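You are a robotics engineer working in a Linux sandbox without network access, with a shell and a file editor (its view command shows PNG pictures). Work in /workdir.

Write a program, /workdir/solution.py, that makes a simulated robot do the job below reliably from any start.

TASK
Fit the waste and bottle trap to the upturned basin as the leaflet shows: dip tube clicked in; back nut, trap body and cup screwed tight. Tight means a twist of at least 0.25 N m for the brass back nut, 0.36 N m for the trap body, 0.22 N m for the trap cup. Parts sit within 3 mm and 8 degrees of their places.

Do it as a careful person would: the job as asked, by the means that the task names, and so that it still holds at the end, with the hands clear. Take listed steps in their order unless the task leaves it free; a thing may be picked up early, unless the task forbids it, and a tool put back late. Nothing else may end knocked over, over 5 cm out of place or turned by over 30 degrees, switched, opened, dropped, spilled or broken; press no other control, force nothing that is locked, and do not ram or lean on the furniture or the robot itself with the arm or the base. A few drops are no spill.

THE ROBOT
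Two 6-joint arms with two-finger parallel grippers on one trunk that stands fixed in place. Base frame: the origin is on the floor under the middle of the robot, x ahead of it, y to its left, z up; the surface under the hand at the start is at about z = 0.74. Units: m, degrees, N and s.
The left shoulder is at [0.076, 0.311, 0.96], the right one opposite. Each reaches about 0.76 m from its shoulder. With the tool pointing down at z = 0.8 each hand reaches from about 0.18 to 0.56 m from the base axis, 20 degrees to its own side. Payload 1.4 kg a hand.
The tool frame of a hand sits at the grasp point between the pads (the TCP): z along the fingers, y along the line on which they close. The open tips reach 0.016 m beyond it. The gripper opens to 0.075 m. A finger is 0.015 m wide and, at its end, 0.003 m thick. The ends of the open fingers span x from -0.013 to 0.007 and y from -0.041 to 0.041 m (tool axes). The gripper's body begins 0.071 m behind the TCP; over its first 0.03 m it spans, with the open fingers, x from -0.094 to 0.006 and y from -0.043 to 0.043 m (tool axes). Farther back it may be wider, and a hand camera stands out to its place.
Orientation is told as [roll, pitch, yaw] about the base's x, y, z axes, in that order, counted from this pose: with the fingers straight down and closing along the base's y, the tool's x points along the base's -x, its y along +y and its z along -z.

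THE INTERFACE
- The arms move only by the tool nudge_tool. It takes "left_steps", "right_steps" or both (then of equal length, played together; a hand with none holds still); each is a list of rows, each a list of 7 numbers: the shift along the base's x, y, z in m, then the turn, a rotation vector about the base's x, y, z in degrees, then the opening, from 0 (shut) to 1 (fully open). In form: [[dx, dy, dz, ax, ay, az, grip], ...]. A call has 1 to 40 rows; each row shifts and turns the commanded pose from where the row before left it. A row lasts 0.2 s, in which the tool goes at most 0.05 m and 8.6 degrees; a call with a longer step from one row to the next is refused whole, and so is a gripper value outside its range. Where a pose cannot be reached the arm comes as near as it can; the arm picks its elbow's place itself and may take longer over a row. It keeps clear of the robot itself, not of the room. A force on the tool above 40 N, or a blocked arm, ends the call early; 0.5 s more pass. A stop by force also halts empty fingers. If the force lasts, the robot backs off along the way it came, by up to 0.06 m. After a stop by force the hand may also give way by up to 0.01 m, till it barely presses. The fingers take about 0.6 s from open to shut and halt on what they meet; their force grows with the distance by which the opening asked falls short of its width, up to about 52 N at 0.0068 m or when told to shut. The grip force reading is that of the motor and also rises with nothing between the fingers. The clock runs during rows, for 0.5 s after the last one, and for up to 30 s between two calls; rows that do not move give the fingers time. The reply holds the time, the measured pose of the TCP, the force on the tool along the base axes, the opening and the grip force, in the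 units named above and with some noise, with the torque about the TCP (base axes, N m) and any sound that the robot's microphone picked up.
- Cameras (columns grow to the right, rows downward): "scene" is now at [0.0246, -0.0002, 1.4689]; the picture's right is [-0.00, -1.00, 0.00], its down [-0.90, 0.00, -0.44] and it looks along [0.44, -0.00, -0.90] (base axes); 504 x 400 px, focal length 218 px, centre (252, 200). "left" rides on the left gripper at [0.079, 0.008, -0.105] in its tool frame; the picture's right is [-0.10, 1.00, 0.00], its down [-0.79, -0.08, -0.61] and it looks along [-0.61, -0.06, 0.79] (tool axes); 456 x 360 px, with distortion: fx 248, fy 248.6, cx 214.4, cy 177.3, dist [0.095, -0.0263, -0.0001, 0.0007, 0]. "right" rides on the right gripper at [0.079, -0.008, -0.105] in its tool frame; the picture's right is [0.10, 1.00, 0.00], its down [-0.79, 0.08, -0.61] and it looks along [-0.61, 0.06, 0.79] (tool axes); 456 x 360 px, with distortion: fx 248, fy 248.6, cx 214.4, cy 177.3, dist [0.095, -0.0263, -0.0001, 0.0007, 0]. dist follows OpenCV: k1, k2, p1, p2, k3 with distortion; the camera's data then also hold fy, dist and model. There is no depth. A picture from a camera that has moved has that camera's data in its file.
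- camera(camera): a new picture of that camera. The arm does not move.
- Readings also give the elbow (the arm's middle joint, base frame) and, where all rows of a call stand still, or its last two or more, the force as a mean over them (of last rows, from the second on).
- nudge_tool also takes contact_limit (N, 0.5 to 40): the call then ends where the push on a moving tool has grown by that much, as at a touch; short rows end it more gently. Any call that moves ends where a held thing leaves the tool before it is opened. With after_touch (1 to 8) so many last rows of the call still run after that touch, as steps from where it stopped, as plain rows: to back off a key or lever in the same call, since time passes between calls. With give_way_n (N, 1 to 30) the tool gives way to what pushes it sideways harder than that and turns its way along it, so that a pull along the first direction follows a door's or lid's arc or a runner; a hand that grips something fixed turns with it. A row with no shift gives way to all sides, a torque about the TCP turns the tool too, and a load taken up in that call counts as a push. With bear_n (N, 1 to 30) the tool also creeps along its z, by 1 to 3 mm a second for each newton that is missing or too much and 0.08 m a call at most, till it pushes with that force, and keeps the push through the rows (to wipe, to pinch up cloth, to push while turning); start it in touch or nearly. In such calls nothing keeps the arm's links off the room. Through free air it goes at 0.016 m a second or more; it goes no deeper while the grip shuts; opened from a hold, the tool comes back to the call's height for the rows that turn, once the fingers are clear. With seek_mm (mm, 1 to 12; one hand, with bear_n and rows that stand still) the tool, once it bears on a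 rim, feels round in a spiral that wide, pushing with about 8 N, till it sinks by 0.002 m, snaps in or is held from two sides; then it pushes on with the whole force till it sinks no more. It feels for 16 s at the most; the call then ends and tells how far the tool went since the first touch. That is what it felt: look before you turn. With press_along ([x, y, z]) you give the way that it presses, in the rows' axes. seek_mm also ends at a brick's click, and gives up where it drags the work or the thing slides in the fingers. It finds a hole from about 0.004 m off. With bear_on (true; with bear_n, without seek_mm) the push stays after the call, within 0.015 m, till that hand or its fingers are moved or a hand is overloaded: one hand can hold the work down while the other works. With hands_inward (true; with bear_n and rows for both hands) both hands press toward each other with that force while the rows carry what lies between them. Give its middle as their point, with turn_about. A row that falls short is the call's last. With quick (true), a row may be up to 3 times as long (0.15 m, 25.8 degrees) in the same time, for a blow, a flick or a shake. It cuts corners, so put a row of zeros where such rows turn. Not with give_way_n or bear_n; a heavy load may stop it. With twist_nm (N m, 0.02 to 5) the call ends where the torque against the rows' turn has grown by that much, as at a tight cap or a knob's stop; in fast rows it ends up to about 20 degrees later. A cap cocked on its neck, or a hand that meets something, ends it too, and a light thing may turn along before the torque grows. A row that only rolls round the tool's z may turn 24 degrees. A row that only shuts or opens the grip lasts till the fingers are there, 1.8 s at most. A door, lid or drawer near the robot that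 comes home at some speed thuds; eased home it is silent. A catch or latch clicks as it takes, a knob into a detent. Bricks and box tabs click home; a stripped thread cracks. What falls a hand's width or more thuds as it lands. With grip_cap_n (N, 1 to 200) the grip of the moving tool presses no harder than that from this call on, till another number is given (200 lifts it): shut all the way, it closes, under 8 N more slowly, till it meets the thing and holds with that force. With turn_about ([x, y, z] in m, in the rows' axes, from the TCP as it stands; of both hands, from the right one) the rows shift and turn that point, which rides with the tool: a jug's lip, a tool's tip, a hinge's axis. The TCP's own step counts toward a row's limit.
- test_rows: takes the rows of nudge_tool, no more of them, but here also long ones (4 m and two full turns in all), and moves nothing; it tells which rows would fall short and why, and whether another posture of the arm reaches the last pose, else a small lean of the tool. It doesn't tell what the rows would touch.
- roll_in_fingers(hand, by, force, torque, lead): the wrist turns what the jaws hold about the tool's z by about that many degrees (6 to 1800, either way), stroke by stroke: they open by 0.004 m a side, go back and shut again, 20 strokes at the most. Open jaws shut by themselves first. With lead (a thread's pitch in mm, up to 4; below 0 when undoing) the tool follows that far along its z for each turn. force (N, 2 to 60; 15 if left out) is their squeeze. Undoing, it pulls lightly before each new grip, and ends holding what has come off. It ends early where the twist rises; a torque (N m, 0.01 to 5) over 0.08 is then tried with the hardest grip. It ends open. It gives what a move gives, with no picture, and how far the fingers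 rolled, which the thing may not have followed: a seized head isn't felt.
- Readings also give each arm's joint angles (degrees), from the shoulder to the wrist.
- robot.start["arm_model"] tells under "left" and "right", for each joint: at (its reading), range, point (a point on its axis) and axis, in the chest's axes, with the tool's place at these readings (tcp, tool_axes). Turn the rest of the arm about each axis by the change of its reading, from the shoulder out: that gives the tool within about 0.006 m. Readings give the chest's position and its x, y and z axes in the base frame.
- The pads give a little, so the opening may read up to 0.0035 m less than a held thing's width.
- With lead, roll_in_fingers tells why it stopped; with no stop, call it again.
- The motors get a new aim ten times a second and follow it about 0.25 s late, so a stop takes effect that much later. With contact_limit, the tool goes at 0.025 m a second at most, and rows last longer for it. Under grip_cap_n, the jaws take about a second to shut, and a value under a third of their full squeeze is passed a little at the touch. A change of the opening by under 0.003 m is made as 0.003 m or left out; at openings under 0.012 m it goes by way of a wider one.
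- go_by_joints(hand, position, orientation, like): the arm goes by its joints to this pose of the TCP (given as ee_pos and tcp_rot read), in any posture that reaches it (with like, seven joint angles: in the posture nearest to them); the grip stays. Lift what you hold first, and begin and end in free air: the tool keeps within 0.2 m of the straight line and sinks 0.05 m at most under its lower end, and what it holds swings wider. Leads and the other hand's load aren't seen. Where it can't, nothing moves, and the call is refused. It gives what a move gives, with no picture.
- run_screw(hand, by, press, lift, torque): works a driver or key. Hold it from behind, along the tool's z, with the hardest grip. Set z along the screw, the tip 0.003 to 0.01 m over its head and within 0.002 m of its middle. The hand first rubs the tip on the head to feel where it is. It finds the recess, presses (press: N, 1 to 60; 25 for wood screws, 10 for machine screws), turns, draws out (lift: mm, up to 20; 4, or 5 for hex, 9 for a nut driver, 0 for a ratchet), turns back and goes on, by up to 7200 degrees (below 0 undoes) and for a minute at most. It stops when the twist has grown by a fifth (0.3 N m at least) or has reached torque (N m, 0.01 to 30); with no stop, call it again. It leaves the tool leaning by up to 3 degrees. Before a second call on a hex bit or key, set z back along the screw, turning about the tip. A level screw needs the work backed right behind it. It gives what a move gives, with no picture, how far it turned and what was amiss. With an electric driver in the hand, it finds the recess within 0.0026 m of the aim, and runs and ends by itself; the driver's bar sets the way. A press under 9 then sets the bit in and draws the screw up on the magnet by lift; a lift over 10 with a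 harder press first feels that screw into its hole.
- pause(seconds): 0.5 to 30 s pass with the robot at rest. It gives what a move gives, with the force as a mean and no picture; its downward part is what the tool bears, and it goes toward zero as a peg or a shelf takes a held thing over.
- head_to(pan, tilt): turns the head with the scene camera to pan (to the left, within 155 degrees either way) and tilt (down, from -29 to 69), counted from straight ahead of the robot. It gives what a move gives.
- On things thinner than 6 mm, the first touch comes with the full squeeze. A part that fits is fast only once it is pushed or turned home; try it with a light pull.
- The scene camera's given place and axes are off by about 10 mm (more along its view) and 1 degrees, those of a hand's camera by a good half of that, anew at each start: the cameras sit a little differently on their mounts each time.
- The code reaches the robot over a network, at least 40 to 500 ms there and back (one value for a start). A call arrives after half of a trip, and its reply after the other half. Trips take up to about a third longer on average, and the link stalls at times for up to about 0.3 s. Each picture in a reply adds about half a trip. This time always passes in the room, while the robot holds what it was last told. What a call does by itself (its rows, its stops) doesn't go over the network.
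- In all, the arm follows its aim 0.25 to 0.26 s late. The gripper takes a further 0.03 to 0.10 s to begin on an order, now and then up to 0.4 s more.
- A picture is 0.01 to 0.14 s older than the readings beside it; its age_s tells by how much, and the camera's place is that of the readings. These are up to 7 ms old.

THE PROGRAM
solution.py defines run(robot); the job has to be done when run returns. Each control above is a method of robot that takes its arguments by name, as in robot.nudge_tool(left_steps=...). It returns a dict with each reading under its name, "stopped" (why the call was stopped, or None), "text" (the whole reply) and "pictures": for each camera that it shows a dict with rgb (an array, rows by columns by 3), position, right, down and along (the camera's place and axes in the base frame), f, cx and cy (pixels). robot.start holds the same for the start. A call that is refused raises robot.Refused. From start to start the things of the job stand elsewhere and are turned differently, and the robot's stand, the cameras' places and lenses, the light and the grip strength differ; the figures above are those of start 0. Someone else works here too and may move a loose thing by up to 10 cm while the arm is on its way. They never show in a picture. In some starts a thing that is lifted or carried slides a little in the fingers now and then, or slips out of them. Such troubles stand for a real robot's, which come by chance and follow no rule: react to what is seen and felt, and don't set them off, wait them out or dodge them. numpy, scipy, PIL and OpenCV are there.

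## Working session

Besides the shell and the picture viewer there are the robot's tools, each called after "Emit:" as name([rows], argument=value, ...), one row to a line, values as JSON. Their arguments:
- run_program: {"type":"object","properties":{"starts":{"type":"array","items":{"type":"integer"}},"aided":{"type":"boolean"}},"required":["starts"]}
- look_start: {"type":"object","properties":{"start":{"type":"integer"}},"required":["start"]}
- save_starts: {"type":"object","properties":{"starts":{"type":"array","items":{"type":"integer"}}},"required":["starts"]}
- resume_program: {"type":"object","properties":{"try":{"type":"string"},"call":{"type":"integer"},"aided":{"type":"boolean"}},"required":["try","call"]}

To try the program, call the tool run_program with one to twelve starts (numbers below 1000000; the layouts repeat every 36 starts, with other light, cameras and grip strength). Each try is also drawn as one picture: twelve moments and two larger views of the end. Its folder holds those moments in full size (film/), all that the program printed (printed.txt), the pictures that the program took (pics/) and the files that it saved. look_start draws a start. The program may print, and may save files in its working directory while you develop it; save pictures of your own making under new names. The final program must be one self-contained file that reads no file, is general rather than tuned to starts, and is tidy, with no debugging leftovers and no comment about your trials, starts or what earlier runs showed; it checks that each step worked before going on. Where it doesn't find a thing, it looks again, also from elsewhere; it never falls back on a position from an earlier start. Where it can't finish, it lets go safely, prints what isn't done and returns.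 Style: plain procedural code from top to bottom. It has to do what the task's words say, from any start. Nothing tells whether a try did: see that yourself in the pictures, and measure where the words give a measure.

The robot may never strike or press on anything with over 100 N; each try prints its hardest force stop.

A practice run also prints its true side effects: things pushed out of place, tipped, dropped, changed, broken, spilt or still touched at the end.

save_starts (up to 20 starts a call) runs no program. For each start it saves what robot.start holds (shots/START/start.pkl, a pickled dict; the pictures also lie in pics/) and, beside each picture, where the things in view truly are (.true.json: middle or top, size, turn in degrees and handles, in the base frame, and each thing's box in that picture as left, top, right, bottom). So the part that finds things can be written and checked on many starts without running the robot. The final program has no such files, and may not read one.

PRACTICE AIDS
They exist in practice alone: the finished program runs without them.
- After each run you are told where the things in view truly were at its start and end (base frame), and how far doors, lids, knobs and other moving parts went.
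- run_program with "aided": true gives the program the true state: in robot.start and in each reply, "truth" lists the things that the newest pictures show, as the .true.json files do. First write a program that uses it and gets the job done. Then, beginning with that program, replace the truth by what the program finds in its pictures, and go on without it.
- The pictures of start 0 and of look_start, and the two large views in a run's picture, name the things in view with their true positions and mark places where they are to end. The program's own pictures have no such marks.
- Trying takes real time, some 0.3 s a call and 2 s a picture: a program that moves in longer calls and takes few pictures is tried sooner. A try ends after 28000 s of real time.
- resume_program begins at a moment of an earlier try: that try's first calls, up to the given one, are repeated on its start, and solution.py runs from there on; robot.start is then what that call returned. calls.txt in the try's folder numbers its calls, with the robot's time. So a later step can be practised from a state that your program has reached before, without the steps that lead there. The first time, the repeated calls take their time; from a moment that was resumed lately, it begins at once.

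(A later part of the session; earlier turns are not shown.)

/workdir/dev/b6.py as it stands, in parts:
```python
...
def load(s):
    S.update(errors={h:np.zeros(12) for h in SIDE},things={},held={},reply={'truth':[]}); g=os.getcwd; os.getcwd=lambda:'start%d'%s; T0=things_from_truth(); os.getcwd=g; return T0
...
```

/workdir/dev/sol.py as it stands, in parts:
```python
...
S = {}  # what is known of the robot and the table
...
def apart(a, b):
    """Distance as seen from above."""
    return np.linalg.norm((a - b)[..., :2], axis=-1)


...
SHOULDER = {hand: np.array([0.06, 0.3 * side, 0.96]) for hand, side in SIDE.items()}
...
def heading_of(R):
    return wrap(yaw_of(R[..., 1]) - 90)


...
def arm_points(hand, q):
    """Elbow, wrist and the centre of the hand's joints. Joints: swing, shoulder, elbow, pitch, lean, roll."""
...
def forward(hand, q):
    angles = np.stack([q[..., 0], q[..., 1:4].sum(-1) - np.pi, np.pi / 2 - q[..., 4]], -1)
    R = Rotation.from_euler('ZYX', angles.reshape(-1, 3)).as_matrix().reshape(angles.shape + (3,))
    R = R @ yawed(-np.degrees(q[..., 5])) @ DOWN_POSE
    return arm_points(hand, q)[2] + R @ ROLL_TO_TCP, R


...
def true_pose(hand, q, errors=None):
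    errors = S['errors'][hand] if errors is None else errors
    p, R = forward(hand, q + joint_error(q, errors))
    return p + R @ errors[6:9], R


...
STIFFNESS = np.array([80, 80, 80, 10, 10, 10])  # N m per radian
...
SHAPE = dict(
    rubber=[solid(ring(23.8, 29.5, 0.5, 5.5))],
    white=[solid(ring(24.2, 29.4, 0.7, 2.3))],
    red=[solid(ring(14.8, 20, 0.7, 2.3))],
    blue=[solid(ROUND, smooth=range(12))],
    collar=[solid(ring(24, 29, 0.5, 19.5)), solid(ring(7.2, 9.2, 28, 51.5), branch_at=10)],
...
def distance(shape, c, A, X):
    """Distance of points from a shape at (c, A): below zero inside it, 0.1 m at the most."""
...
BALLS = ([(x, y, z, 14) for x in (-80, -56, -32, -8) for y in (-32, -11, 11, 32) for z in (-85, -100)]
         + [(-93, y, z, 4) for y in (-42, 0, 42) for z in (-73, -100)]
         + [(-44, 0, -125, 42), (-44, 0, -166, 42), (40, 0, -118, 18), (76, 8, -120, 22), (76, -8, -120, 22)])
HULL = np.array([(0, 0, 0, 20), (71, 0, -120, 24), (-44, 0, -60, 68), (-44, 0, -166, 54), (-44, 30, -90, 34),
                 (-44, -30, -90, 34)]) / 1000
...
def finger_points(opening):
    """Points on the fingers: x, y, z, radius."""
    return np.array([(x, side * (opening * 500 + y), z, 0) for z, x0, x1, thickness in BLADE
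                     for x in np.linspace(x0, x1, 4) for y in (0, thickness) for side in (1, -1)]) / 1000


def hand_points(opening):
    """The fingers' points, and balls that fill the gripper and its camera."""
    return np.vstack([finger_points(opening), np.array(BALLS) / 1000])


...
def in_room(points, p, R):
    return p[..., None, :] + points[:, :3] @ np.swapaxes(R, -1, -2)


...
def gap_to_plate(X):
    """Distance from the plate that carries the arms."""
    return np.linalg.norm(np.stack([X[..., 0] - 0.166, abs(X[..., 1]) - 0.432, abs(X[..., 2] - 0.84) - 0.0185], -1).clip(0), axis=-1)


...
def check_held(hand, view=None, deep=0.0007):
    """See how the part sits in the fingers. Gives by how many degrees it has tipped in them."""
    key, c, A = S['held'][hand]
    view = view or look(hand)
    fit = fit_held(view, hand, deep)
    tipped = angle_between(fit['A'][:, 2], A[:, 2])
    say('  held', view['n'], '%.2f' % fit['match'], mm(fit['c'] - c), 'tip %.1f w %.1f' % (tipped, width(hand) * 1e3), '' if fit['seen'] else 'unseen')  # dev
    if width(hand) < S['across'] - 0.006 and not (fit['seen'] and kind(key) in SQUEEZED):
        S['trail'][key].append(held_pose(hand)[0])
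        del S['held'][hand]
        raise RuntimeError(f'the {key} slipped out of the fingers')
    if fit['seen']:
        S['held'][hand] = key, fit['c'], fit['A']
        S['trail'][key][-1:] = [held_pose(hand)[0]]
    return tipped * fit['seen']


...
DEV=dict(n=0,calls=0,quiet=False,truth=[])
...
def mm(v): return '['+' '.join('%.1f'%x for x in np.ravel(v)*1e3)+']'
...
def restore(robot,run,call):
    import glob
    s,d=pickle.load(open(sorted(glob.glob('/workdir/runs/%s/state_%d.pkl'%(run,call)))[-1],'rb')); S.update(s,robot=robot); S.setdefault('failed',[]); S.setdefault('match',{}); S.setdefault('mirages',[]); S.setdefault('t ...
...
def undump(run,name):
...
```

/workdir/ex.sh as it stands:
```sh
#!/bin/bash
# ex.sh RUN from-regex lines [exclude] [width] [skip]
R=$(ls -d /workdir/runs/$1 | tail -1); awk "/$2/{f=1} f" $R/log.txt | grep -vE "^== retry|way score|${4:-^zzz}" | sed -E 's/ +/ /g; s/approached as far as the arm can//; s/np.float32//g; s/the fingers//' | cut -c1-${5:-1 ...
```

View /workdir/dev/z.png

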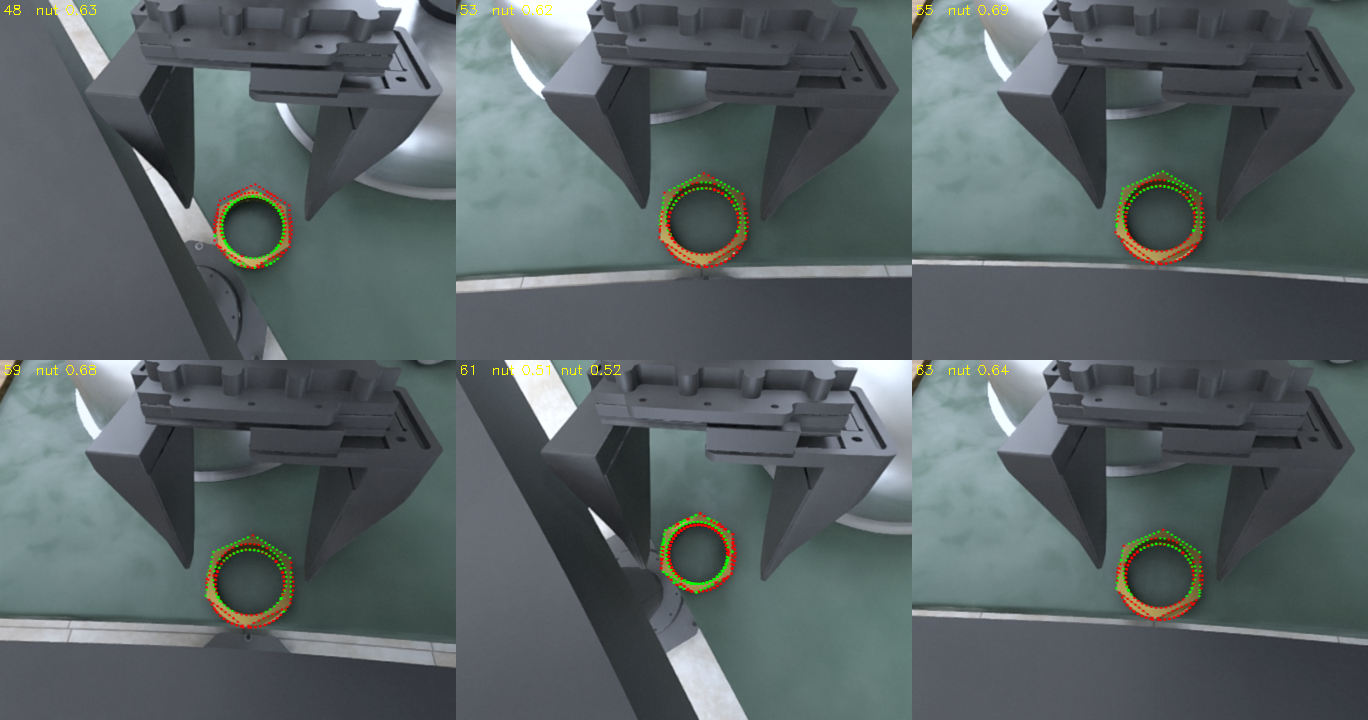

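```bash
cd /workdir; cat > dev/j1.py <<'EOF'
from sol import *
import glob,json
restore(None,'093_start144',199)
print(np.degrees(S['errors']['right'][:6]).round(1),S['errors']['right'][6:9]*1e3,np.degrees(S['errors']['right'][9:12]).round(1))
st=undump('093_start144','strokes')
for hand,q,res,bias,span,straight,twirl,off in st[-42:-20]:
    p,R=true_pose(hand,q-res); pr,Rr=forward(hand,q-res)
    X=in_room(HULL,pr,Rr); g=np.minimum(gap_to_plate(X),apart(X,SHOULDER[hand])-0.065)-HULL[:,3]
    B=np.array(BALLS)/1e3; Y=in_room(B,p,R); g2=gap_to_plate(Y)-B[:,3]
    print(hand[0],np.degrees(q).round(0),np.degrees(res+bias).round(1),mm(off),'read gap %.1f #%d true gap %.1f #%d tips %.1f'%(g.min()*1e3,g.argmin(),g2.min()*1e3,g2.argmin(),in_room(finger_points(0.07),p,R)[:,2].min()*1e3))
seen={}
for f in glob.glob('../shots/*/pics/*scene*.true.json'):
    n=int(f.split('/')[2]); d=json.load(open(f)); d=d if isinstance(d,list) else d.get('things',d)
    for t in d:
        if t['centre'][0]<0.245: seen[(n%36,t['name'][:12])]=np.round(t['centre'][:2],3)
print(*sorted(seen.items()),sep='\n')
EOF
cd dev; python3 j1.py
```

```text
[-1.1 -0.5  0.3  0.7 -2.5 -1.8] [-2.0894  0.033   0.3723] [1.1 0.2 1. ]
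r [ 52.  40. 104.  44.  80.  56.] [ 0.1  0.2 -0.4  0.4 -0.1  0.2] [-0.0 1.2 0.3] read gap 24.8 #1 true gap 30.8 #42 tips 758.7
r [ 52.  42. 104.  42.  80.  56.] [ 0.   1.1 -0.1 -0.7  0.4  0.2] [0.5 -1.7 -7.1] read gap 19.1 #1 true gap 25.0 #42 tips 752.4
r [ 52.  42. 104.  42.  80.  56.] [-0.1  1.2  0.6 -1.5  0.7  0.6] [0.4 -2.6 -6.8] read gap 18.8 #1 true gap 24.7 #42 tips 752.1
r [ 52.  42. 104.  42.  80.  56.] [-0.2  1.3  0.9 -1.9  0.9  1. ] [0.6 -2.7 -6.5] read gap 18.6 #1 true gap 24.5 #42 tips 751.8
r [ 52.  42. 104.  42.  80.  56.] [-0.1  1.   0.  -0.9  0.1  0.3] [0.7 -0.2 -6.5] read gap 18.3 #1 true gap 24.3 #42 tips 752.0
r [ 52.  42. 104.  42.  80.  56.] [-0.1  1.3  0.2 -1.5  0.7  0.5] [1.7 -1.1 -6.6] read gap 18.8 #1 true gap 24.7 #42 tips 752.0
r [ 52.  42. 104.  42.  80.  56.] [-0.2  1.2  0.9 -2.2  1.   0.9] [0.8 -2.7 -6.7] read gap 19.0 #1 true gap 24.8 #42 tips 752.0
r [ 52.  42. 104.  42.  80.  56.] [-0.2  1.4  0.8 -1.9  1.4  1.2] [1.4 -3.2 -5.7] read gap 18.0 #1 true gap 23.8 #42 tips 750.7
r [ 52.  42. 104.  42.  80.  56.] [-0.2  1.6  1.  -2.1  1.3  1. ] [0.3 -3.4 -6.3] read gap 18.3 #1 true gap 24.2 #42 tips 751.4
r [ 53.  40. 103.  45.  80.  55.] [ 0.  -0.1  0.1  0.1 -0.1  0.3] [-0.7 0.0 0.5] read gap 25.9 #1 true gap 31.8 #41 tips 759.4
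r [ 52.  42. 104.  42.  80.  56.] [-0.   1.   0.4 -1.4  0.2  0.3] [0.7 -0.6 -8.3] read gap 20.7 #1 true gap 26.6 #41 tips 753.8
r [ 52.  42. 104.  42.  80.  56.] [ 0.   1.3  0.6 -1.8  1.1  1. ] [1.6 -1.9 -7.5] read gap 20.2 #1 true gap 26.2 #42 tips 752.9
r [ 52.  42. 104.  42.  80.  56.] [ 0.   1.   0.5 -1.5  0.4  0.4] [0.0 -1.4 -8.6] read gap 21.1 #1 true gap 27.0 #41 tips 754.3
r [ 52.  42. 104.  42.  80.  56.] [-0.2  1.3  0.8 -2.1  0.7  0.7] [1.5 -1.5 -7.4] read gap 19.9 #1 true gap 25.9 #41 tips 753.0
r [ 52.  40. 102.  46.  80.  56.] [ 0.1  0.   0.3 -0.1  0.1  0.5] [-1.6 -0.7 -0.9] read gap 27.7 #1 true gap 33.6 #42 tips 760.9
r [ 52.  42. 103.  43.  80.  55.] [ 0.1  1.   0.7 -1.6  0.5  0.5] [0.6 -1.2 -8.4] read gap 20.9 #1 true gap 26.8 #41 tips 753.7
r [ 52.  42. 103.  43.  80.  55.] [-0.2  1.3  0.6 -1.9  0.7  0.8] [2.8 -1.1 -6.4] read gap 19.0 #1 true gap 24.8 #41 tips 751.8
r [ 52.  42. 103.  43.  80.  55.] [ 0.1  1.1  0.4 -1.4  0.5  0.6] [-0.1 -0.6 -8.5] read gap 21.0 #1 true gap 26.9 #41 tips 754.0
r [ 52.  42. 103.  43.  80.  55.] [-0.1  1.3  0.7 -1.7  1.1  0.8] [1.6 -2.9 -7.0] read gap 19.6 #1 true gap 25.5 #42 tips 752.5
r [ 52.  42. 103.  43.  80.  55.] [-0.2  1.5  0.7 -1.8  1.2  1.1] [1.4 -2.6 -6.4] read gap 18.9 #1 true gap 24.8 #42 tips 751.9
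r [ 52.  42. 103.  43.  80.  55.] [-0.2  1.6  0.7 -2.2  1.7  1.2] [2.6 -2.3 -6.5] read gap 19.4 #1 true gap 25.3 #42 tips 752.0
r [ 52.  42. 103.  43.  80.  55.] [-0.3  1.7  1.  -1.9  1.7  1.4] [0.6 -4.5 -6.0] read gap 18.4 #1 true gap 24.2 #42 tips 751.2
((0, 'brass back n'), array([ 0.208, -0.005]))
((4, 'trap cup'), array([ 0.234, -0.114]))
((8, 'brass back n'), array([ 0.222, -0.205]))
((9, 'grey overflo'), array([ 0.231, -0.063]))
((10, 'brass back n'), array([ 0.229, -0.378]))
((10, 'grey overflo'), array([ 0.204, -0.226]))
((11, 'brass back n'), array([ 0.231, -0.208]))
((30, 'grey overflo'), array([ 0.228, -0.095]))
((33, 'trap body'), array([0.224, 0.016]))
((34, 'brass back n'), array([ 0.241, -0.281]))
```

```bash
cd /workdir; cat > dev/j1.py <<'EOF'
from sol import *
restore(None,'093_start144',199)
print(S['things']['basin'][0], [ (t['name'],t['centre'],t.get('size')) for t in DEV['truth'] if 'basin' in t['name']])
print(SHAPE['basin'][0]['P'])
st=undump('093_start144','strokes')
for hand,q,res,bias,span,straight,twirl,off in st[-42:-36]+st[-14:-10]:
    p,R=true_pose(hand,q-res)
    B=hand_points(0.07); Y=in_room(B,p,R); g2=distance(SHAPE['basin'],*S['things']['basin'],Y)-B[:,3]
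    e,w,c=arm_points(hand,q-res)
    qq=q-res
    J=lambda P:np.array([((lambda p1,R1:p1+R1@P)(*forward(hand,qq+1e-5*np.eye(6)[i]))-(lambda p1,R1:p1+R1@P)(*forward(hand,qq)))[2]/1e-5 for i in range(6)])
    print(np.degrees(res+bias).round(1),'basin gap %.1f'%(g2.min()*1e3),B[g2.argmin()],Y[g2.argmin()],'hd %.0f'%heading_of(R))
for nm,P in (('tip',[0,0.035,0.016]),('tip',[0,-0.035,0.016]),('body',[-0.094,0.04,-0.071]),('body',[-0.094,-0.04,-0.071]),('cam',[0.09,0,-0.105])):
    qq=st[-39][1]; print(nm,np.degrees(-10*J(np.array(P))/STIFFNESS).round(1))
EOF
cd dev; python3 j1.py; grep -n "basin" ../src/s2_vision.py | head
```

```text
[0.4175 0.0388 0.8725] [('upturned steel basin', [0.422, 0.043, 0.806], [0.264, 0.264, 0.132])]
[[ 0.    -0.132]
 [ 0.132 -0.132]
 [ 0.132 -0.13 ]
 [ 0.124 -0.13 ]
 [ 0.12  -0.112]
 [ 0.11  -0.09 ]
 [ 0.095 -0.076]
 [ 0.07  -0.067]
 [ 0.04  -0.063]
 [ 0.    -0.062]]
[ 0.1  0.2 -0.4  0.4 -0.1  0.2] basin gap 20.9 [-0.093  0.042 -0.073  0.004] [0.3216 0.0276 0.8228] hd -4
[ 0.   1.1 -0.1 -0.7  0.4  0.2] basin gap 15.2 [-0.093  0.042 -0.073  0.004] [0.318  0.0308 0.8155] hd -3
[-0.1  1.2  0.6 -1.5  0.7  0.6] basin gap 14.8 [-0.093  0.042 -0.073  0.004] [0.3179 0.0325 0.8149] hd -3
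[-0.2  1.3  0.9 -1.9  0.9  1. ] basin gap 14.4 [-0.093  0.042 -0.073  0.004] [0.3176 0.0331 0.8145] hd -3
[-0.1  1.   0.  -0.9  0.1  0.3] basin gap 15.0 [-0.093  0.042 -0.073  0.004] [0.3174 0.03   0.8151] hd -3
[-0.1  1.3  0.2 -1.5  0.7  0.5] basin gap 14.7 [-0.093  0.042 -0.073  0.004] [0.3169 0.0307 0.8144] hd -3
[-0.   1.1  0.4 -1.5  0.5  0.4] basin gap 14.6 [-0.093  0.042 -0.073  0.004] [0.3177 0.0324 0.8147] hd -3
[-0.3  1.3  0.8 -2.1  0.9  0.7] basin gap 13.6 [-0.093  0.042 -0.073  0.004] [0.317  0.0347 0.8136] hd -2
[-0.   1.   0.4 -1.5  0.5  0.4] basin gap 14.6 [-0.093  0.042 -0.073  0.004] [0.3184 0.0323 0.815 ] hd -3
[-0.1  1.3  1.  -2.1  1.   1. ] basin gap 14.4 [-0.093  0.042 -0.073  0.004] [0.3183 0.0349 0.8146] hd -2
tip [-0.   2.4  1.1 -1.7  4.9  0.5]
tip [-0.   2.   0.7 -5.   2.7 -0.4]
body [-0.   2.9  1.6  2.1 -0.1  0.4]
body [-0.   2.4  1.1 -1.7 -2.7 -0.5]
cam [-0.   2.   0.7 -5.2  6.8  0.1]
33:    basin=[solid([(0, -132), (132, -132), (132, -130), (124, -130), (120, -112), (110, -90), (95, -76), (70, -67),
```

```bash
cd /workdir; ./ex.sh 093_start140 '== red' 75 'viewpoint|reanchor' 130
```

```text
== red call 396 t985 14:04 cpu 62
 plan red left cost 2/2 tilt 15 hd 66
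 seen 80 red 0.60 1.00 raw z 751.4 lean 0.8 [412.9 389.0 753.1] {off -12 12 -0 y-100/79}
 seen 81 red 0.69 1.00 raw z 751.3 lean 0.2 [412.4 387.7 752.0] {off -13 11 -1 y-100/79}
 peek 82 closed {39 287 755 t0 y-98} foot 751.8 w 28.8 f 2.2
 peek 83 risen {38 286 766 t0 y-97} foot 764.7 w 28.8 f 1.6
 held 84 0.74 [0.2 -0.1 -0.2] tip 1.7 w 24.0 
 held 85 0.77 [0.1 0.1 -0.2] tip 0.1 w 24.0 
 stack 85 0.63 101 [-1.4 1.1 -0.5] raw [-1.2 0.9 -0.7] lean 0.6
 truly {4 1 879 t2 y170}
 held 86 0.59 [0.1 -0.0 -0.3] tip 0.3 w 24.0 
 stack 86 0.66 111 [-0.0 -1.6 0.1] raw [-0.1 -1.6 0.1] lean 0.4
 pinched 41.0
 pinched 41.0
 stack 87 0.62 110 [-1.1 1.0 0.7] raw [-2.0 0.6 1.6] lean 0.5
 seated red 87 False 0.14 [-11.2 7.1 -4.2] lean 2.1 {29 25 830 t90 y-71} None
 stack 88 0.60 115 [2.0 -1.6 0.8] raw [2.2 -1.6 1.8] lean 0.8
 seated red 88 False 0.15 [-1.4 2.8 -0.7] lean 1.4 {29 25 830 t90 y-71} None
 stack 89 0.55 120 [-0.9 0.4 -0.6] raw [-2.1 1.1 1.2] lean 0.4
 seated red 89 False 0.18 [-1.7 1.2 -1.7] lean 0.4 {29 25 830 t90 y-71} None
 stack 90 0.58 112 [-0.5 1.3 -0.7] raw [-1.1 1.2 -0.3] lean 0.1
 seated red 90 False 0.15 [-11.8 6.7 -2.4] lean 1.1 {29 25 830 t90 y-71} None
 stack 91 0.53 112 [-0.0 -0.0 0.9] raw [-0.6 3.2 4.0] lean 0.6
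 seated red 91 False 0.18 [-0.6 0.9 -1.4] lean 1.0 {29 25 830 t90 y-71} None
 stack 92 0.57 119 [-0.2 -1.0 -0.4] raw [-0.7 -0.8 0.3] lean 0.5
 seated red 92 False 0.43 [1.6 -1.8 -4.9] lean 1.3 {29 25 830 t90 y-71} ((0.057587624), (0.26851034))
 find again red [379.7 89.5 870.0] [379.3 91.2 881.2] [412.4 387.7 752.0]
 nothing 93 at [379.0 89.8 872.7] 0.26 1.00 False
 nothing 93 at [378.5 89.8 815.9] 0.45 1.00 False
 nothing 94 at [379.0 89.8 872.7] 0.48 1.00 False
 nothing 94 at [378.5 89.8 815.9] 0.39 1.00 False
 nothing 95 at [379.0 89.8 872.7] 0.19 1.00 False
 seen 95 red 0.72 1.00 raw z 819.9 lean 86.6 [411.4 113.8 819.9] {off -3 -2 -10 y-71/159}
 plan red right cost 33/30 tilt 47 hd -30 -> [260.0 -80.0] up
 NOT seen 96 red 0.01 1.00 None {off -3 -2 -10 y-71/84}
 find again red [411.4 113.8 819.9] [379.7 89.5 870.0] [379.3 91.2 881.2] [412.4 387.7 752.0]
 nothing 97 at [379.0 89.8 872.7] 0.24 1.00 False
 nothing 97 at [378.5 89.8 815.9] 0.46 1.00 False
 nothing 98 at [379.0 89.8 872.7] 0.54 1.00 False
 nothing 98 at [378.5 89.8 815.9] 0.34 1.00 False
 nothing 99 at [379.0 89.8 872.7] 0.24 1.00 False
 seen 99 red 0.72 1.00 raw z 821.2 lean 87.0 [411.3 113.6 821.2] {off -3 -2 -9 y-71/156}
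 plan red right cost 31/28 tilt 53 hd -31 -> [260.0 -80.0] up
 NOT seen 100 red 0.00 1.00 None {off -3 -2 -9 y-71/-57}
 find again red [411.3 113.6 821.2] [411.4 113.8 819.9] [379.7 89.5 870.0] [379.3 91.2 881.2]
 nothing 101 at [379.0 89.8 872.7] 0.22 1.00 False
 nothing 101 at [378.5 89.8 815.9] 0.58 1.00 True
 nothing 102 at [379.0 89.8 872.7] 0.46 1.00 False
 nothing 102 at [378.5 89.8 815.9] 0.33 1.00 False
 nothing 103 at [379.0 89.8 872.7] 0.18 1.00 False
 nothing 103 at [378.5 89.8 815.9] 0.72 1.00 True
 seen 104 red 0.43 1.00 raw z 844.1 lean 29.2 [366.8 78.9 844.1] {off -46 -36 15 y-71/-3}
 plan red right cost 21/12 tilt 17 hd -12
 seen 105 red 0.41 1.00 raw z 840.8 lean 28.4 [365.5 81.1 840.8] {off -47 -34 12 y-71/41}
 NOT seen 106 red 0.47 1.00 None {off -47 -34 12 y-71/41}
 TROUBLE the red is no longer under the hand
 stack 107 0.63 114 [-0.0 0.0 0.9] raw [0.3 -1.8 3.0] lean 0.2
 seated red 107 False 0.50 [-0.7 3.7 -5.2] lean 0.7 {29 25 830 t90 y-71} ((-0.018094301), (0.6160965))
 stack 108 0.70 112 [0.7 -0.1 0.7] raw [-0.2 -1.0 2.6] lean 0.5
 seated red 108 False 0.22 [-11.6 10.9 -3.9] lean 1.8 {29 25 830 t90 y-71} None
 stack 109 0.58 115 [0.1 -0.8 -1.5] raw [-1.4 -2.8 0.7] lean 0.5
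 seated red 109 False 0.17 [-3.6 -8.7 -8.9] lean 2.3 {29 25 830 t90 y-71} None
 find again red [365.5 81.1 840.8] [411.3 113.6 821.2] [411.4 113.8 819.9] [379.7 89.5 870.0]
 nothing 110 at [379.8 88.9 872.7] 0.25 1.00 False
 nothing 110 at [379.3 88.9 816.0] 0.44 1.00 False
 nothing 111 at [379.8 88.9 872.7] 0.46 1.00 False
 nothing 111 at [379.3 88.9 816.0] 0.38 1.00 False
 nothing 112 at [379.8 88.9 872.7] 0.15 1.00 False
 nothing 112 at [379.3 88.9 816.0] 0.74 1.00 True
 seen 113 red 0.44 1.00 raw z 842.8 lean 29.9 [366.7 80.2 842.8] {off -46 -34 14 y-71/-3}
 plan red left cost 13/13 tilt -15 hd 66
 seen 114 red 0.35 1.00 raw z 844.2 lean 29.9 [367.8 82.6 844.2] {off -45 -32 15 y-71/30}
 NOT seen 115 red 0.20 1.00 None {off -45 -32 15 y-71/30}
 TROUBLE the red is no longer under the hand
 stack 116 0.54 114 [0.0 2.3 0.0] raw [-0.3 2.4 0.3] lean 0.1
```

```bash
cd /workdir; for r in runs/093_*; do echo "$(basename $r)"; grep -E "peek|red slipped|blue slipped|too loosely|meeting the rails" $r/log.txt | sed -E 's/ +/ /g; s/peek [0-9]+//; s/TROUBLE the//; s/out of the fingers//; s/foot/f/' | tr '\n' '|' | cut -c1-900; echo; done
```

```text
093_start133
  closed {-14 262 756 t0 y-89} f 753.5 w 27.6 f 2.1|  risen {-14 261 766 t1 y-89} f 764.5 w 27.6 f 2.4|  closed {-16 362 756 t0 y-90} f 751.9 w 35.3 f 0.9|

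093_start134
  closed {92 322 755 t0 y-85} f 751.2 w 27.7 f 4.4|  risen {92 322 764 t0 y-85} f 761.5 w 27.7 f 3.9|  closed {92 323 755 t0 y-86} f 766.8 w 29.7 f 0.1|  risen {92 323 755 t0 y-86} f 767.1 w 29.7 f 0.0|  red slipped |  closed {92 322 755 t0 y-85} f 754.6 w 28.6 f 6.2|  risen {90 322 762 t1 y-85} f 765.8 w 28.0 f 2.3|  red slipped |  closed {75 313 766 t90 y-82} f 751.7 w 30.2 f 0.0|  risen {77 311 766 t80 y-94} f 765.9 w 30.2 f 0.0|  red slipped |  closed {84 312 755 t0 y-128} f 753.5 w 27.7 f 2.9|  risen {84 313 766 t0 y-128} f 765.3 w 27.7 f 2.4|  red slipped |  closed {86 314 755 t0 y-126} f 751.7 w 32.8 f 13.8|  risen {84 314 767 t0 y-121} f 765.8 w 29.1 f 1.7|  red slipped |  closed {81 313 756 t3 y-121} f 753.7 w 28.8 f 2.0|  risen {83 312 770 t3 y-121} f 769.4 w 28.8 f 1.6|  closed {47 416 756 t0 y-74} f 753.1 w 35.6 f 0.4|  blue slipped |  closed {48 416 756 t0 y-73} f 753.3 w 34

093_start137
  closed {-11 247 755 t0 y-102} f 753.0 w 28.1 f 2.0|  risen {-11 248 766 t0 y-102} f 764.1 w 28.1 f 2.5|  closed {9 345 756 t0 y-102} f 751.6 w 35.3 f 1.8|  blue slipped |  blue slipped |

093_start138
  closed {49 319 755 t0 y-65} f 751.2 w 28.1 f 3.0|  risen {50 320 763 t1 y-65} f 764.0 w 28.1 f 2.7|  red slipped |  closed {9 411 756 t0 y-66} f 751.6 w 35.4 f 1.3|  blue slipped |  closed {23 408 756 t1 y-64} f 760.2 w 35.9 f 5.7|  blue slipped |  closed {25 414 756 t0 y-66} f 760.6 w 34.8 f 8.0|  blue was held too loosely|  closed {-175 126 742 t0 y139} f 740.8 w 32.9 f 1.9|  blue slipped |

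093_start140
  closed {39 287 755 t0 y-98} f 751.8 w 28.8 f 2.2|  risen {38 286 766 t0 y-97} f 764.7 w 28.8 f 1.6|

093_start141
  closed {1 305 755 t0 y-76} f 751.4 w 29.0 f 2.1|  risen {2 305 755 t0 y-77} f 763.1 w 29.0 f 2.8|  closed {2 305 755 t0 y-77} f 764.7 w 28.7 f 0.0|  risen {2 305 755 t0 y-77} f 767.9 w 28.7 f 0.0|  closed {2 305 755 t0 y-77} f 767.6 w 28.7 f 0.0|  risen {2 305 755 t0 y-77} f 774.5 w 28.7 f 0.0|  fingers keep meeting the rails|  closed {0 310 755 t0 y-70} f 753.1 w 29.5 f 2.1|  risen {0 306 765 t1 y-70} f 763.8 w 29.5 f 1.3|  red slipped |  closed {1 305 755 t0 y-72} f 752.4 w 28.4 f 2.5|  risen {3 306 765 t1 y-72} f 763.3 w 28.3 f 2.4|  closed {-23 400 756 t0 y-76} f 752.8 w 35.4 f 0.8|

093_start144

093_start146
  closed {137 324 755 t0 y-64} f 749.2 w 28.3 f 5.1|  risen {133 325 759 t1 y-64} f 755.0 w 28.3 f 4.8|  closed {135 326 755 t0 y-64} f 765.3 w 27.4 f 0.1|  risen {135 326 755 t0 y-64} f 766.2 w 27.4 f 0.1|  red slipped |  closed {136 325 755 t0 y-65} f 755.7 w 27.8 f 2.1|  risen {133 325 763 t1 y-65} f 765.6 w 27.8 f 1.9|  red was held too loosely|  closed {85 413 756 t0 y-57} f 752.7 w 35.5 f 0.0|  blue slipped |  closed {85 412 756 t0 y-46} f 752.9 w 35.5 f 2.1|  blue slipped |  closed {90 413 756 t0 y-47} f 751.4 w 34.6 f 1.3|  blue slipped |

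093_start148
  second rubber was held too loosely|  closed {-235 445 755 t0 y-115} f 755.5 w 27.8 f 3.5|  risen {-236 444 763 t0 y-114} f 765.9 w 27.5 f 2.0|  red slipped |  red slipped |  red slipped |  red slipped |

093_start152
  closed {-49 269 755 t0 y-122} f 753.1 w 28.0 f 2.4|  risen {-48 269 767 t0 y-122} f 765.0 w 28.0 f 1.9|  red slipped |  closed {-49 271 755 t0 y-123} f 751.1 w 27.7 f 2.3|  risen {-47 270 768 t0 y-123} f 764.6 w 27.7 f 2.7|  closed {4 356 756 t0 y-122} f 752.6 w 34.7 f 1.1|  blue slipped |  closed {3 361 756 t0 y-119} f 752.4 w 34.2 f 1.7|

093_start153
  closed {-25 258 755 t0 y-112} f 753.2 w 28.8 f 1.9|  risen {-23 258 766 t0 y-111} f 764.9 w 28.8 f 1.8|  closed {12 351 756 t0 y-112} f 751.9 w 36.4 f 0.7|  blue slipped |  closed {15 351 756 t0 y-110} f 752.5 w 35.4 f 1.4|  blue slipped |  closed {15 353 756 t0 y-108} f 752.3 w 35.6 f 10.1|

093_start163
  closed {-78 228 756 t1 y-89} f 751.1 w 27.7 f 2.1|  risen {-79 227 766 t1 y-89} f 763.2 w 27.7 f 2.2|  closed {-75 327 756 t0 y-90} f 752.4 w 34.4 f 0.7|
```

```bash
cd /workdir; python3 dev/show.py 093_start140 4 1 110 85 86 87 88 95 96 99 103; sed -n '/^def ways_to_hang/,/^def colour_fits/p' src/s4_find.py
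```

```text
def ways_to_hang(key):
    """Poses in which a part may have stuck on the waste."""
    name = kind(key)
    leans = [np.eye(3)] + [turn(np.radians(lean) * v) for lean in (12, 26, 42) for v in yawed(np.arange(0, 360, 60))[..., 0]]
    return [(on_axis(z), B @ yawed(yaw)) for z in (SEAT[key] + 0.003, TOP[key] - 0.012)
            for B in leans[:7 if SYMMETRY[name] else None] for yaw in range(0, SYMMETRY[name] or 1, 30)]


def is_leaning(name, A):
    return 10 < lean_of(A[:, 2]) < (70 if name in DROOP else 91)


def is_perched(name, c, A):
    """Whether a part lies otherwise than flat on the table or the board."""
    return is_leaning(name, A) or apart(c, S['things']['basin'][0]) < 0.115


def is_borne(name, c, A):
    """Whether a part in this pose rests on something, neither sunk into it nor afloat. A leaning ring needs a prop."""
    X, lean = part_points(name, c, A)[:, :3], lean_of(A[:, 2])
    gaps = np.min([distance(SHAPE[kind(key)], *S['things'][key], X) for key in S['things']], 0)
    propped = (gaps[X[:, 2] > X[:, 2].mean()].min() < 0.016 or lean < 30 and level_at(X).max() > TABLE
               or name in LOOSE and (lean > 65 or name in DROOP))
    return -0.012 < min(gaps.min(), gap_to_ground(X).min()) < 0.016 and (propped or not is_leaning(name, A))


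def middle_of(name, c, A):
    return c + A[..., 2] * HEIGHT[name] / 2


def is_lying(name, A):
    return name in DROOP and lean_of(A[:, 2]) > 50


def is_overturned(name, A):
    return name in THREAD_START and A[2, 2] < -0.3


def colour_fits(view, name, fit):
```

View /workdir/dev/z.png

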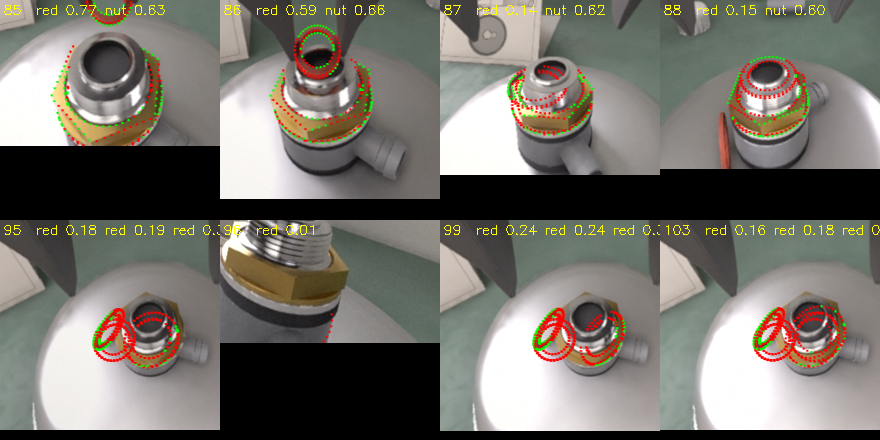

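```bash
cd /workdir; ./ex.sh 093_start163 '== tube' 60 'viewpoint|reanchor|  held .* tip 0\.' 130; echo; ./ex.sh 093_start134 '== tube' 34 'viewpoint|reanchor|  held .* tip 0\.' 130
```

```text
== tube call 638 t1519 14:08 cpu 56
 plan tube right cost 9/1 tilt 40 hd 86 -> [360.0 -60.0] up
 seen 109 tube 0.56 0.94 raw z 757.9 lean 89.3 [459.9 -49.1 757.9] {off -7 7 0 y-154/-63}
 seen 110 tube 0.56 0.95 raw z 756.2 lean 89.8 [461.6 -51.8 756.2] {off -4 4 0 y-154/-63}
 held 111 0.48 [-1.8 0.4 -1.3] tip 1.3 w 31.1 
 held 112 0.67 [0.3 0.0 -0.5] tip 1.4 w 31.1 
 plan tube left cost 6/0 tilt 40 hd -4
 seen 113 tube 0.70 0.99 raw z 744.0 lean 1.6 [362.1 -72.3 741.4] {off -2 -6 1 y136/-54}
 seen 114 tube 0.75 0.99 raw z 742.6 lean 1.6 [361.8 -70.1 741.1] {off -2 -4 1 y136/-54}
 stack 116 0.74 281 [-1.4 0.1 -0.9] raw [-2.2 -0.2 -1.7] lean 1.2
 truly {-3 1 973 t179 y-173}
 stack 117 0.70 122 [0.6 0.0 0.6] raw [0.3 -0.0 0.6] lean 0.3
 truly {1 0 973 t179 y-173}
 stack 118 0.70 108 [-0.1 -0.1 0.1] raw [-0.3 -0.4 0.1] lean 0.4
 truly {3 3 933 t179 y177}
 stack 120 0.66 199 [-1.8 -4.0 -0.9] raw [-2.8 -4.3 -0.9] lean 1.0
 truly {-2 1 931 t178 y-173}
 stack 122 0.63 204 [0.3 0.6 0.2] raw [-0.6 0.0 0.2] lean 1.1
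 truly {1 1 933 t178 y-173}
 stack 124 0.64 180 [0.1 0.1 -0.0] raw [-0.9 -0.3 -0.0] lean 1.1
 truly {-4 2 931 t179 y-173}
 stack 126 0.62 212 [-0.1 0.2 0.2] raw [-0.9 -0.5 0.2] lean 1.0
 truly {1 1 933 t178 y-173}
 stack 128 0.65 176 [0.1 -0.1 -0.1] raw [-0.9 -0.6 -0.0] lean 1.1
 truly {2 1 931 t179 y-173}
 stack 130 0.67 184 [-0.2 0.0 -0.1] raw [-1.2 -0.5 -0.1] lean 1.2
 truly {-5 1 931 t179 y-173}
 stack 132 0.61 216 [0.0 0.1 0.1] raw [-0.8 -0.4 0.1] lean 1.0
 truly {-2 1 932 t179 y-173}
 stack 134 0.66 195 [0.0 -0.0 -0.0] raw [-0.9 -0.5 -0.0] lean 1.1
 truly {-2 2 931 t179 y-173}
 stack 136 0.64 197 [0.0 -0.1 -0.0] raw [-1.1 -0.7 0.0] lean 1.2
 held 137 0.71 [2.7 0.0 -3.0] tip 1.1 w 30.8 
 truly {-5 2 932 t179 y-173}
 held 138 0.76 [1.6 -0.0 -3.4] tip 5.9 w 30.8 
 stack 138 0.64 208 [0.2 -0.1 0.1] raw [-0.7 -0.5 0.1] lean 1.0
 truly {0 1 929 t173 y-173}
 stack 140 0.60 198 [-0.1 0.0 0.2] raw [-0.9 -0.5 0.2] lean 1.0
 held 141 0.76 [-1.4 -0.3 3.3] tip 5.6 w 30.8 
 truly {-2 1 929 t173 y-173}
 stack 142 0.62 201 [0.3 -0.1 0.1] raw [-0.7 -0.5 0.1] lean 1.1
 OFF [4.0 -0.6 1.6] [-0. -0.2 0.4 0.1 0.1 0.2]
 held 143 0.69 [-0.1 0.5 -0.0] tip 1.0 w 30.8 
 TROUBLE the tube does not go down
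 held 144 0.63 [5.8 0.1 -2.1] tip 8.1 w 30.8 
 stack 145 0.71 259 [0.8 3.3 -0.2] raw [-0.4 3.0 -0.4] lean 1.2
 truly {-6 1 974 t172 y-173}
 stack 146 0.71 105 [0.9 0.3 0.9] raw [0.6 0.1 0.9] lean 0.4
 truly {-4 6 934 t172 y177}
 held 148 0.75 [-4.8 -0.3 2.5] tip 6.9 w 30.8 
 stack 148 0.63 210 [-2.2 -3.8 -0.9] raw [-2.7 -4.8 -0.9] lean 1.1
 OFF [1.9 -0.4 0.9] [-0.2 -0.1 0.2 0.4 0. 0.2]
 truly {-7 1 932 t179 y-173}
 stack 150 0.63 203 [0.2 0.2 -0.1] raw [-0.7 -0.6 -0.0] lean 1.2
 truly {-1 -5 930 t179 y-173}
 stack 152 0.63 174 [-0.1 0.1 -0.1] raw [-1.0 -0.3 -0.1] lean 0.9
 held 153 0.83 [2.0 -0.1 -3.3] tip 4.8 w 30.8 
 truly {-4 0 930 t180 y-173}
 stack 154 0.62 198 [-0.1 0.1 0.4] raw [-0.8 -0.3 0.4] lean 0.8
 truly {-2 1 929 t176 y-173}

== tube call 895 t2144 14:13 cpu 113
 plan tube right cost 12/2 tilt 51 hd -41 -> [520.0 -280.0] up
 seen 185 tube 0.81 1.00 raw z 756.5 lean 89.7 [744.9 -267.1 756.5] {off -4 -9 0 y53/141}
 seen 186 tube 0.75 0.92 raw z 756.0 lean 89.7 [744.7 -264.2 756.0] {off -4 -6 0 y53/141}
 held 187 0.64 [-2.2 0.3 -2.4] tip 1.0 w 31.1 
 held 188 0.79 [2.2 -0.2 1.8] tip 4.0 w 31.1 
 plan tube right cost 8/0 tilt 40 hd 2
 seen 189 tube 0.70 0.96 raw z 739.1 lean 1.4 [520.4 -281.3 739.7] {off -6 -7 -0 y105/4}
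 seen 190 tube 0.69 0.96 raw z 739.1 lean 0.5 [520.9 -279.5 739.6] {off -5 -5 -0 y105/4}
 stack 192 0.73 200 [-2.0 1.1 -0.2] raw [-2.2 1.0 0.4] lean 0.6
 truly {2 -1 969 t1 y159}
 stack 193 0.63 149 [-0.1 1.2 1.9] raw [0.1 1.9 1.9] lean 0.7
 truly {-1 4 931 t1 y149}
 stack 195 0.60 149 [1.3 -3.2 -1.0] raw [1.2 -2.6 -1.0] lean 0.6
 truly {2 -1 930 t1 y159}
 stack 197 0.57 175 [-0.1 0.1 -0.1] raw [-0.3 0.5 -0.1] lean 0.4
 truly {3 1 930 t1 y159}
 stack 199 0.57 169 [-0.1 -0.2 -0.1] raw [-0.2 0.2 -0.1] lean 0.5
 truly {2 -2 930 t1 y159}
 stack 201 0.61 179 [-0.1 -0.0 0.1] raw [-0.3 0.4 0.1] lean 0.5
 truly {-1 -2 929 t1 y159}
 stack 203 0.63 179 [0.2 -0.0 -0.1] raw [-0.0 0.4 -0.1] lean 0.4
 held 204 0.77 [5.2 -0.5 -2.4] tip 7.4 w 31.1 
 truly {5 1 930 t2 y159}
 stack 205 0.55 162 [-0.1 0.0 -0.0] raw [-0.3 0.5 -0.0] lean 0.5
 truly {-1 -3 929 t8 y158}
 held 207 0.77 [-5.3 -0.0 2.4] tip 7.8 w 31.1 
 stack 207 0.59 175 [0.8 -0.1 0.5] raw [0.6 0.2 0.5] lean 0.3
 truly {3 1 930 t1 y159}
 stack 209 0.58 166 [-0.7 0.0 -0.5] raw [-0.9 0.5 -0.5] lean 0.5
 held 210 0.82 [2.5 -0.2 -2.8] tip 1.0 w 31.1 
 truly {5 1 930 t2 y159}
 held 211 0.79 [-2.4 0.1 2.7] tip 1.0 w 31.1 
 stack 211 0.57 160 [-0.0 -0.1 0.1] raw [-0.1 0.3 0.1] lean 0.5
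```

```bash
cd /workdir; cat > dev/j2.py <<'EOF'
import sys,glob,pickle,re,numpy as np
for R in sorted(sum([glob.glob('/workdir/runs/'+a) for a in sys.argv[1:]],[])):
    out=[]
    for f in sorted(glob.glob(R+'/v*.pkl')):
        d=pickle.load(open(f,'rb')); st=d['state']
        if not d['truth'] or not st['held'] or 'tube' in st['fitted']: continue
        (h,(k,c,A)),=st['held'].items()
        if k!='tube': continue
        T={t['name']:t for t in d['truth']}
        if 'grey dip tube' not in T or 'upturned steel basin' not in T: continue
        t=T['grey dip tube']; b=np.array(T['upturned steel basin']['centre']); o=(np.array(t['centre'])-b*[1,1,0])*1e3
        if o[2]<945 and np.hypot(*o[:2])<15: out.append('%.0f,%.0f,%.0f/%d'%(*o,min(t['tilt'],180-t['tilt'])))
    print(R.split('/')[-1][4:].replace('start',''),' '.join(out[:26]), '...%d'%len(out) if len(out)>26 else '', ' '.join(out[-4:]) if len(out)>26 else '')
EOF
python3 dev/j2.py '093_*' '091_*'; grep -h "push" runs/093_start1{33,34,63,52}/log.txt | sed -E 's/ +/ /g' | head -20; sed -n '/^SHAPE/,/^SYMM/p' src/s2_vision.py | head -30
```

```text
110 0,0,917/1  
111 -2,-1,918/3  
112   
114 0,1,917/2  
122 0,0,917/1  
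123 0,0,919/0  
124 -1,0,928/2 -3,3,932/2 -1,-1,917/1  
125 3,0,930/2 3,5,932/1 4,-2,930/3 5,0,930/2 4,-1,930/3 5,1,930/2 -2,-6,930/3 -1,2,929/1 0,-6,930/3 -2,2,930/1 3,-4,930/3 3,1,930/1 -4,-5,930/2 -4,1,930/1 -2,-5,930/2 -2,1,929/0 5,-2,930/3 4,1,930/2 0,-5,930/3 0,1,928/1 2,-5,930/3 2,0,930/1 4,-2,930/3 4,-1,930/2 0,-5,930/3 6,0,930/1 ...46 1,-2,929/7 1,-3,930/5 -2,0,929/7 0,-1,917/1
126 1,0,917/0  
127   
128 -1,1,919/1  
132 0,4,930/2 0,4,934/1 0,0,922/1 1,1,933/1 3,-3,930/2 -1,-2,934/1 0,0,917/1  
133 1,-1,917/0  
134 -1,0,928/1 -1,4,931/1 3,1,930/3 2,-1,930/1 4,1,930/3 3,1,930/1 4,-4,930/2 2,-2,930/1 2,-6,930/2 -1,-2,929/1 5,1,930/2 5,1,930/2 0,-3,930/10 -1,-3,929/8 4,-2,930/2 3,1,930/1 5,0,930/2 5,1,930/2 3,-5,930/2 2,-3,930/1 4,-4,930/2 4,-2,930/1 3,-3,930/7 2,-4,930/6 2,-7,930/2 0,1,928/0 ...102 3,2,930/4 4,2,930/2 4,-3,930/1 0,0,917/1
137 -1,1,920/1  
138 -1,1,918/1  
140   
141 1,0,919/0  
144   
146 0,1,928/1 -2,5,934/1 3,0,930/2 0,2,934/1 0,1,917/1  
148   
152 -1,0,920/3  
153 -1,0,919/0  
163 5,1,930/2 3,3,933/1 1,-5,930/3 -2,1,931/2 3,-4,930/3 1,1,933/2 -1,-4,930/3 -4,2,931/1 1,-3,930/3 1,1,933/2 3,-3,930/3 2,1,931/1 -4,-5,930/2 -5,1,931/1 1,-4,930/2 -2,1,932/1 2,-3,930/2 -2,2,931/1 -3,-4,930/2 -5,2,932/1 1,-1,929/8 0,1,929/7 1,-1,929/8 -2,1,929/7 -6,-2,931/3 -3,2,927/8 ...155 -6,-1,930/1 -6,-3,930/2 -7,0,930/0 0,-1,917/1
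 push 14 [-0.5, -0.8, 17.1] -2.7 [-3.2 1.7 -2.4]
 push 14 [-0.1, -0.7, 16.3] -4.2 [-3.3 1.3 -4.0]
 push 20 [-0.3, -1.7, 4.7] 0.0 [2.5 1.1 1.9]
 push 26 [0.0, -0.8, 4.6] 0.0 [1.7 1.5 1.5]
 push 32 [2.5, 1.7, 2.0] 0.0 [-1.5 0.5 -1.3]
 push 14 [-0.5, -0.2, 16.1] -6.0 [-1.6 -0.1 -4.8]
 push 20 [-0.3, -0.5, 3.7] 0.0 [2.0 3.1 0.6]
 push 14 [-1.0, -2.1, 16.4] -5.6 [-5.5 -2.0 -5.2]
 push 20 [-0.1, -0.1, 3.0] 0.0 [-1.8 -2.4 0.1]
 push 26 [0.9, 0.6, 1.6] 0.0 [-1.8 -3.6 -0.1]
 push 32 [0.7, -1.0, 2.2] 0.0 [-2.6 -3.8 -1.2]
 push 14 [-1.3, 0.0, 17.6] -7.1 [1.2 -2.4 -6.7]
 push 14 [-0.9, -2.9, 14.3] -5.1 [3.1 4.2 -5.0]
SHAPE = dict(
    rubber=[solid(ring(23.8, 29.5, 0.5, 5.5))],
    white=[solid(ring(24.2, 29.4, 0.7, 2.3))],
    red=[solid(ring(14.8, 20, 0.7, 2.3))],
    blue=[solid(ROUND, smooth=range(12))],
    collar=[solid(ring(24, 29, 0.5, 19.5)), solid(ring(7.2, 9.2, 28, 51.5), branch_at=10)],
    nut=[solid(ring(23.7, 29.5, 0, 1.8)), solid(ring(23.7, 26.5, 1, 11), hexagon=True)],
    tube=[solid(ring(14.3, 16.1, 0.3, 79.7))],
    cup=[solid([(26.3, 0), (30.3, 0), (30.3, 37.9), (25.5, 46.5), (0, 46.5), (0, 43), (26.3, 43)])],
    body=[solid([(21.5, 0), (27.2, 0), (27.2, 15.2), (24.1, 15.2), (24.1, 18.7), (29.45, 22.8), (29.45, 58.2),
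                 (26.3, 58.2), (26.3, 70.8), (22.4, 70.8)]),
          solid([(14.2, 26), (16.8, 26), (16.8, 40.2), (17.7, 40.2), (17.7, 58.7), (14.2, 58.7)], branch_at=39.5)],
    waste=[solid([(12, -62), (22.4, -62), (22.4, -16), (19.6, -15.5), (19.6, -2.7), (14, -2.7), (14, 0), (12, 0)])],
    basin=[solid([(0, -132), (132, -132), (132, -130), (124, -130), (120, -112), (110, -90), (95, -76), (70, -67),
                  (40, -63), (0, -62)], smooth=range(4, 9))])
SHAPE['trap'] = SHAPE['body'] + [solid(ring(14.3, 16.1, 17, 96.2))]
BORE = 0.0119
HEX_FROM = 0.0245  # radius beyond which the nut is six-sided


def kind(key):
    return key.split()[-1]


def hex_stretch(angle):
    return 1 / np.cos((angle + np.pi / 6) % (np.pi / 3) - np.pi / 6)


def distance(shape, c, A, X):
    """Distance of points from a shape at (c, A): below zero inside it, 0.1 m at the most."""
```

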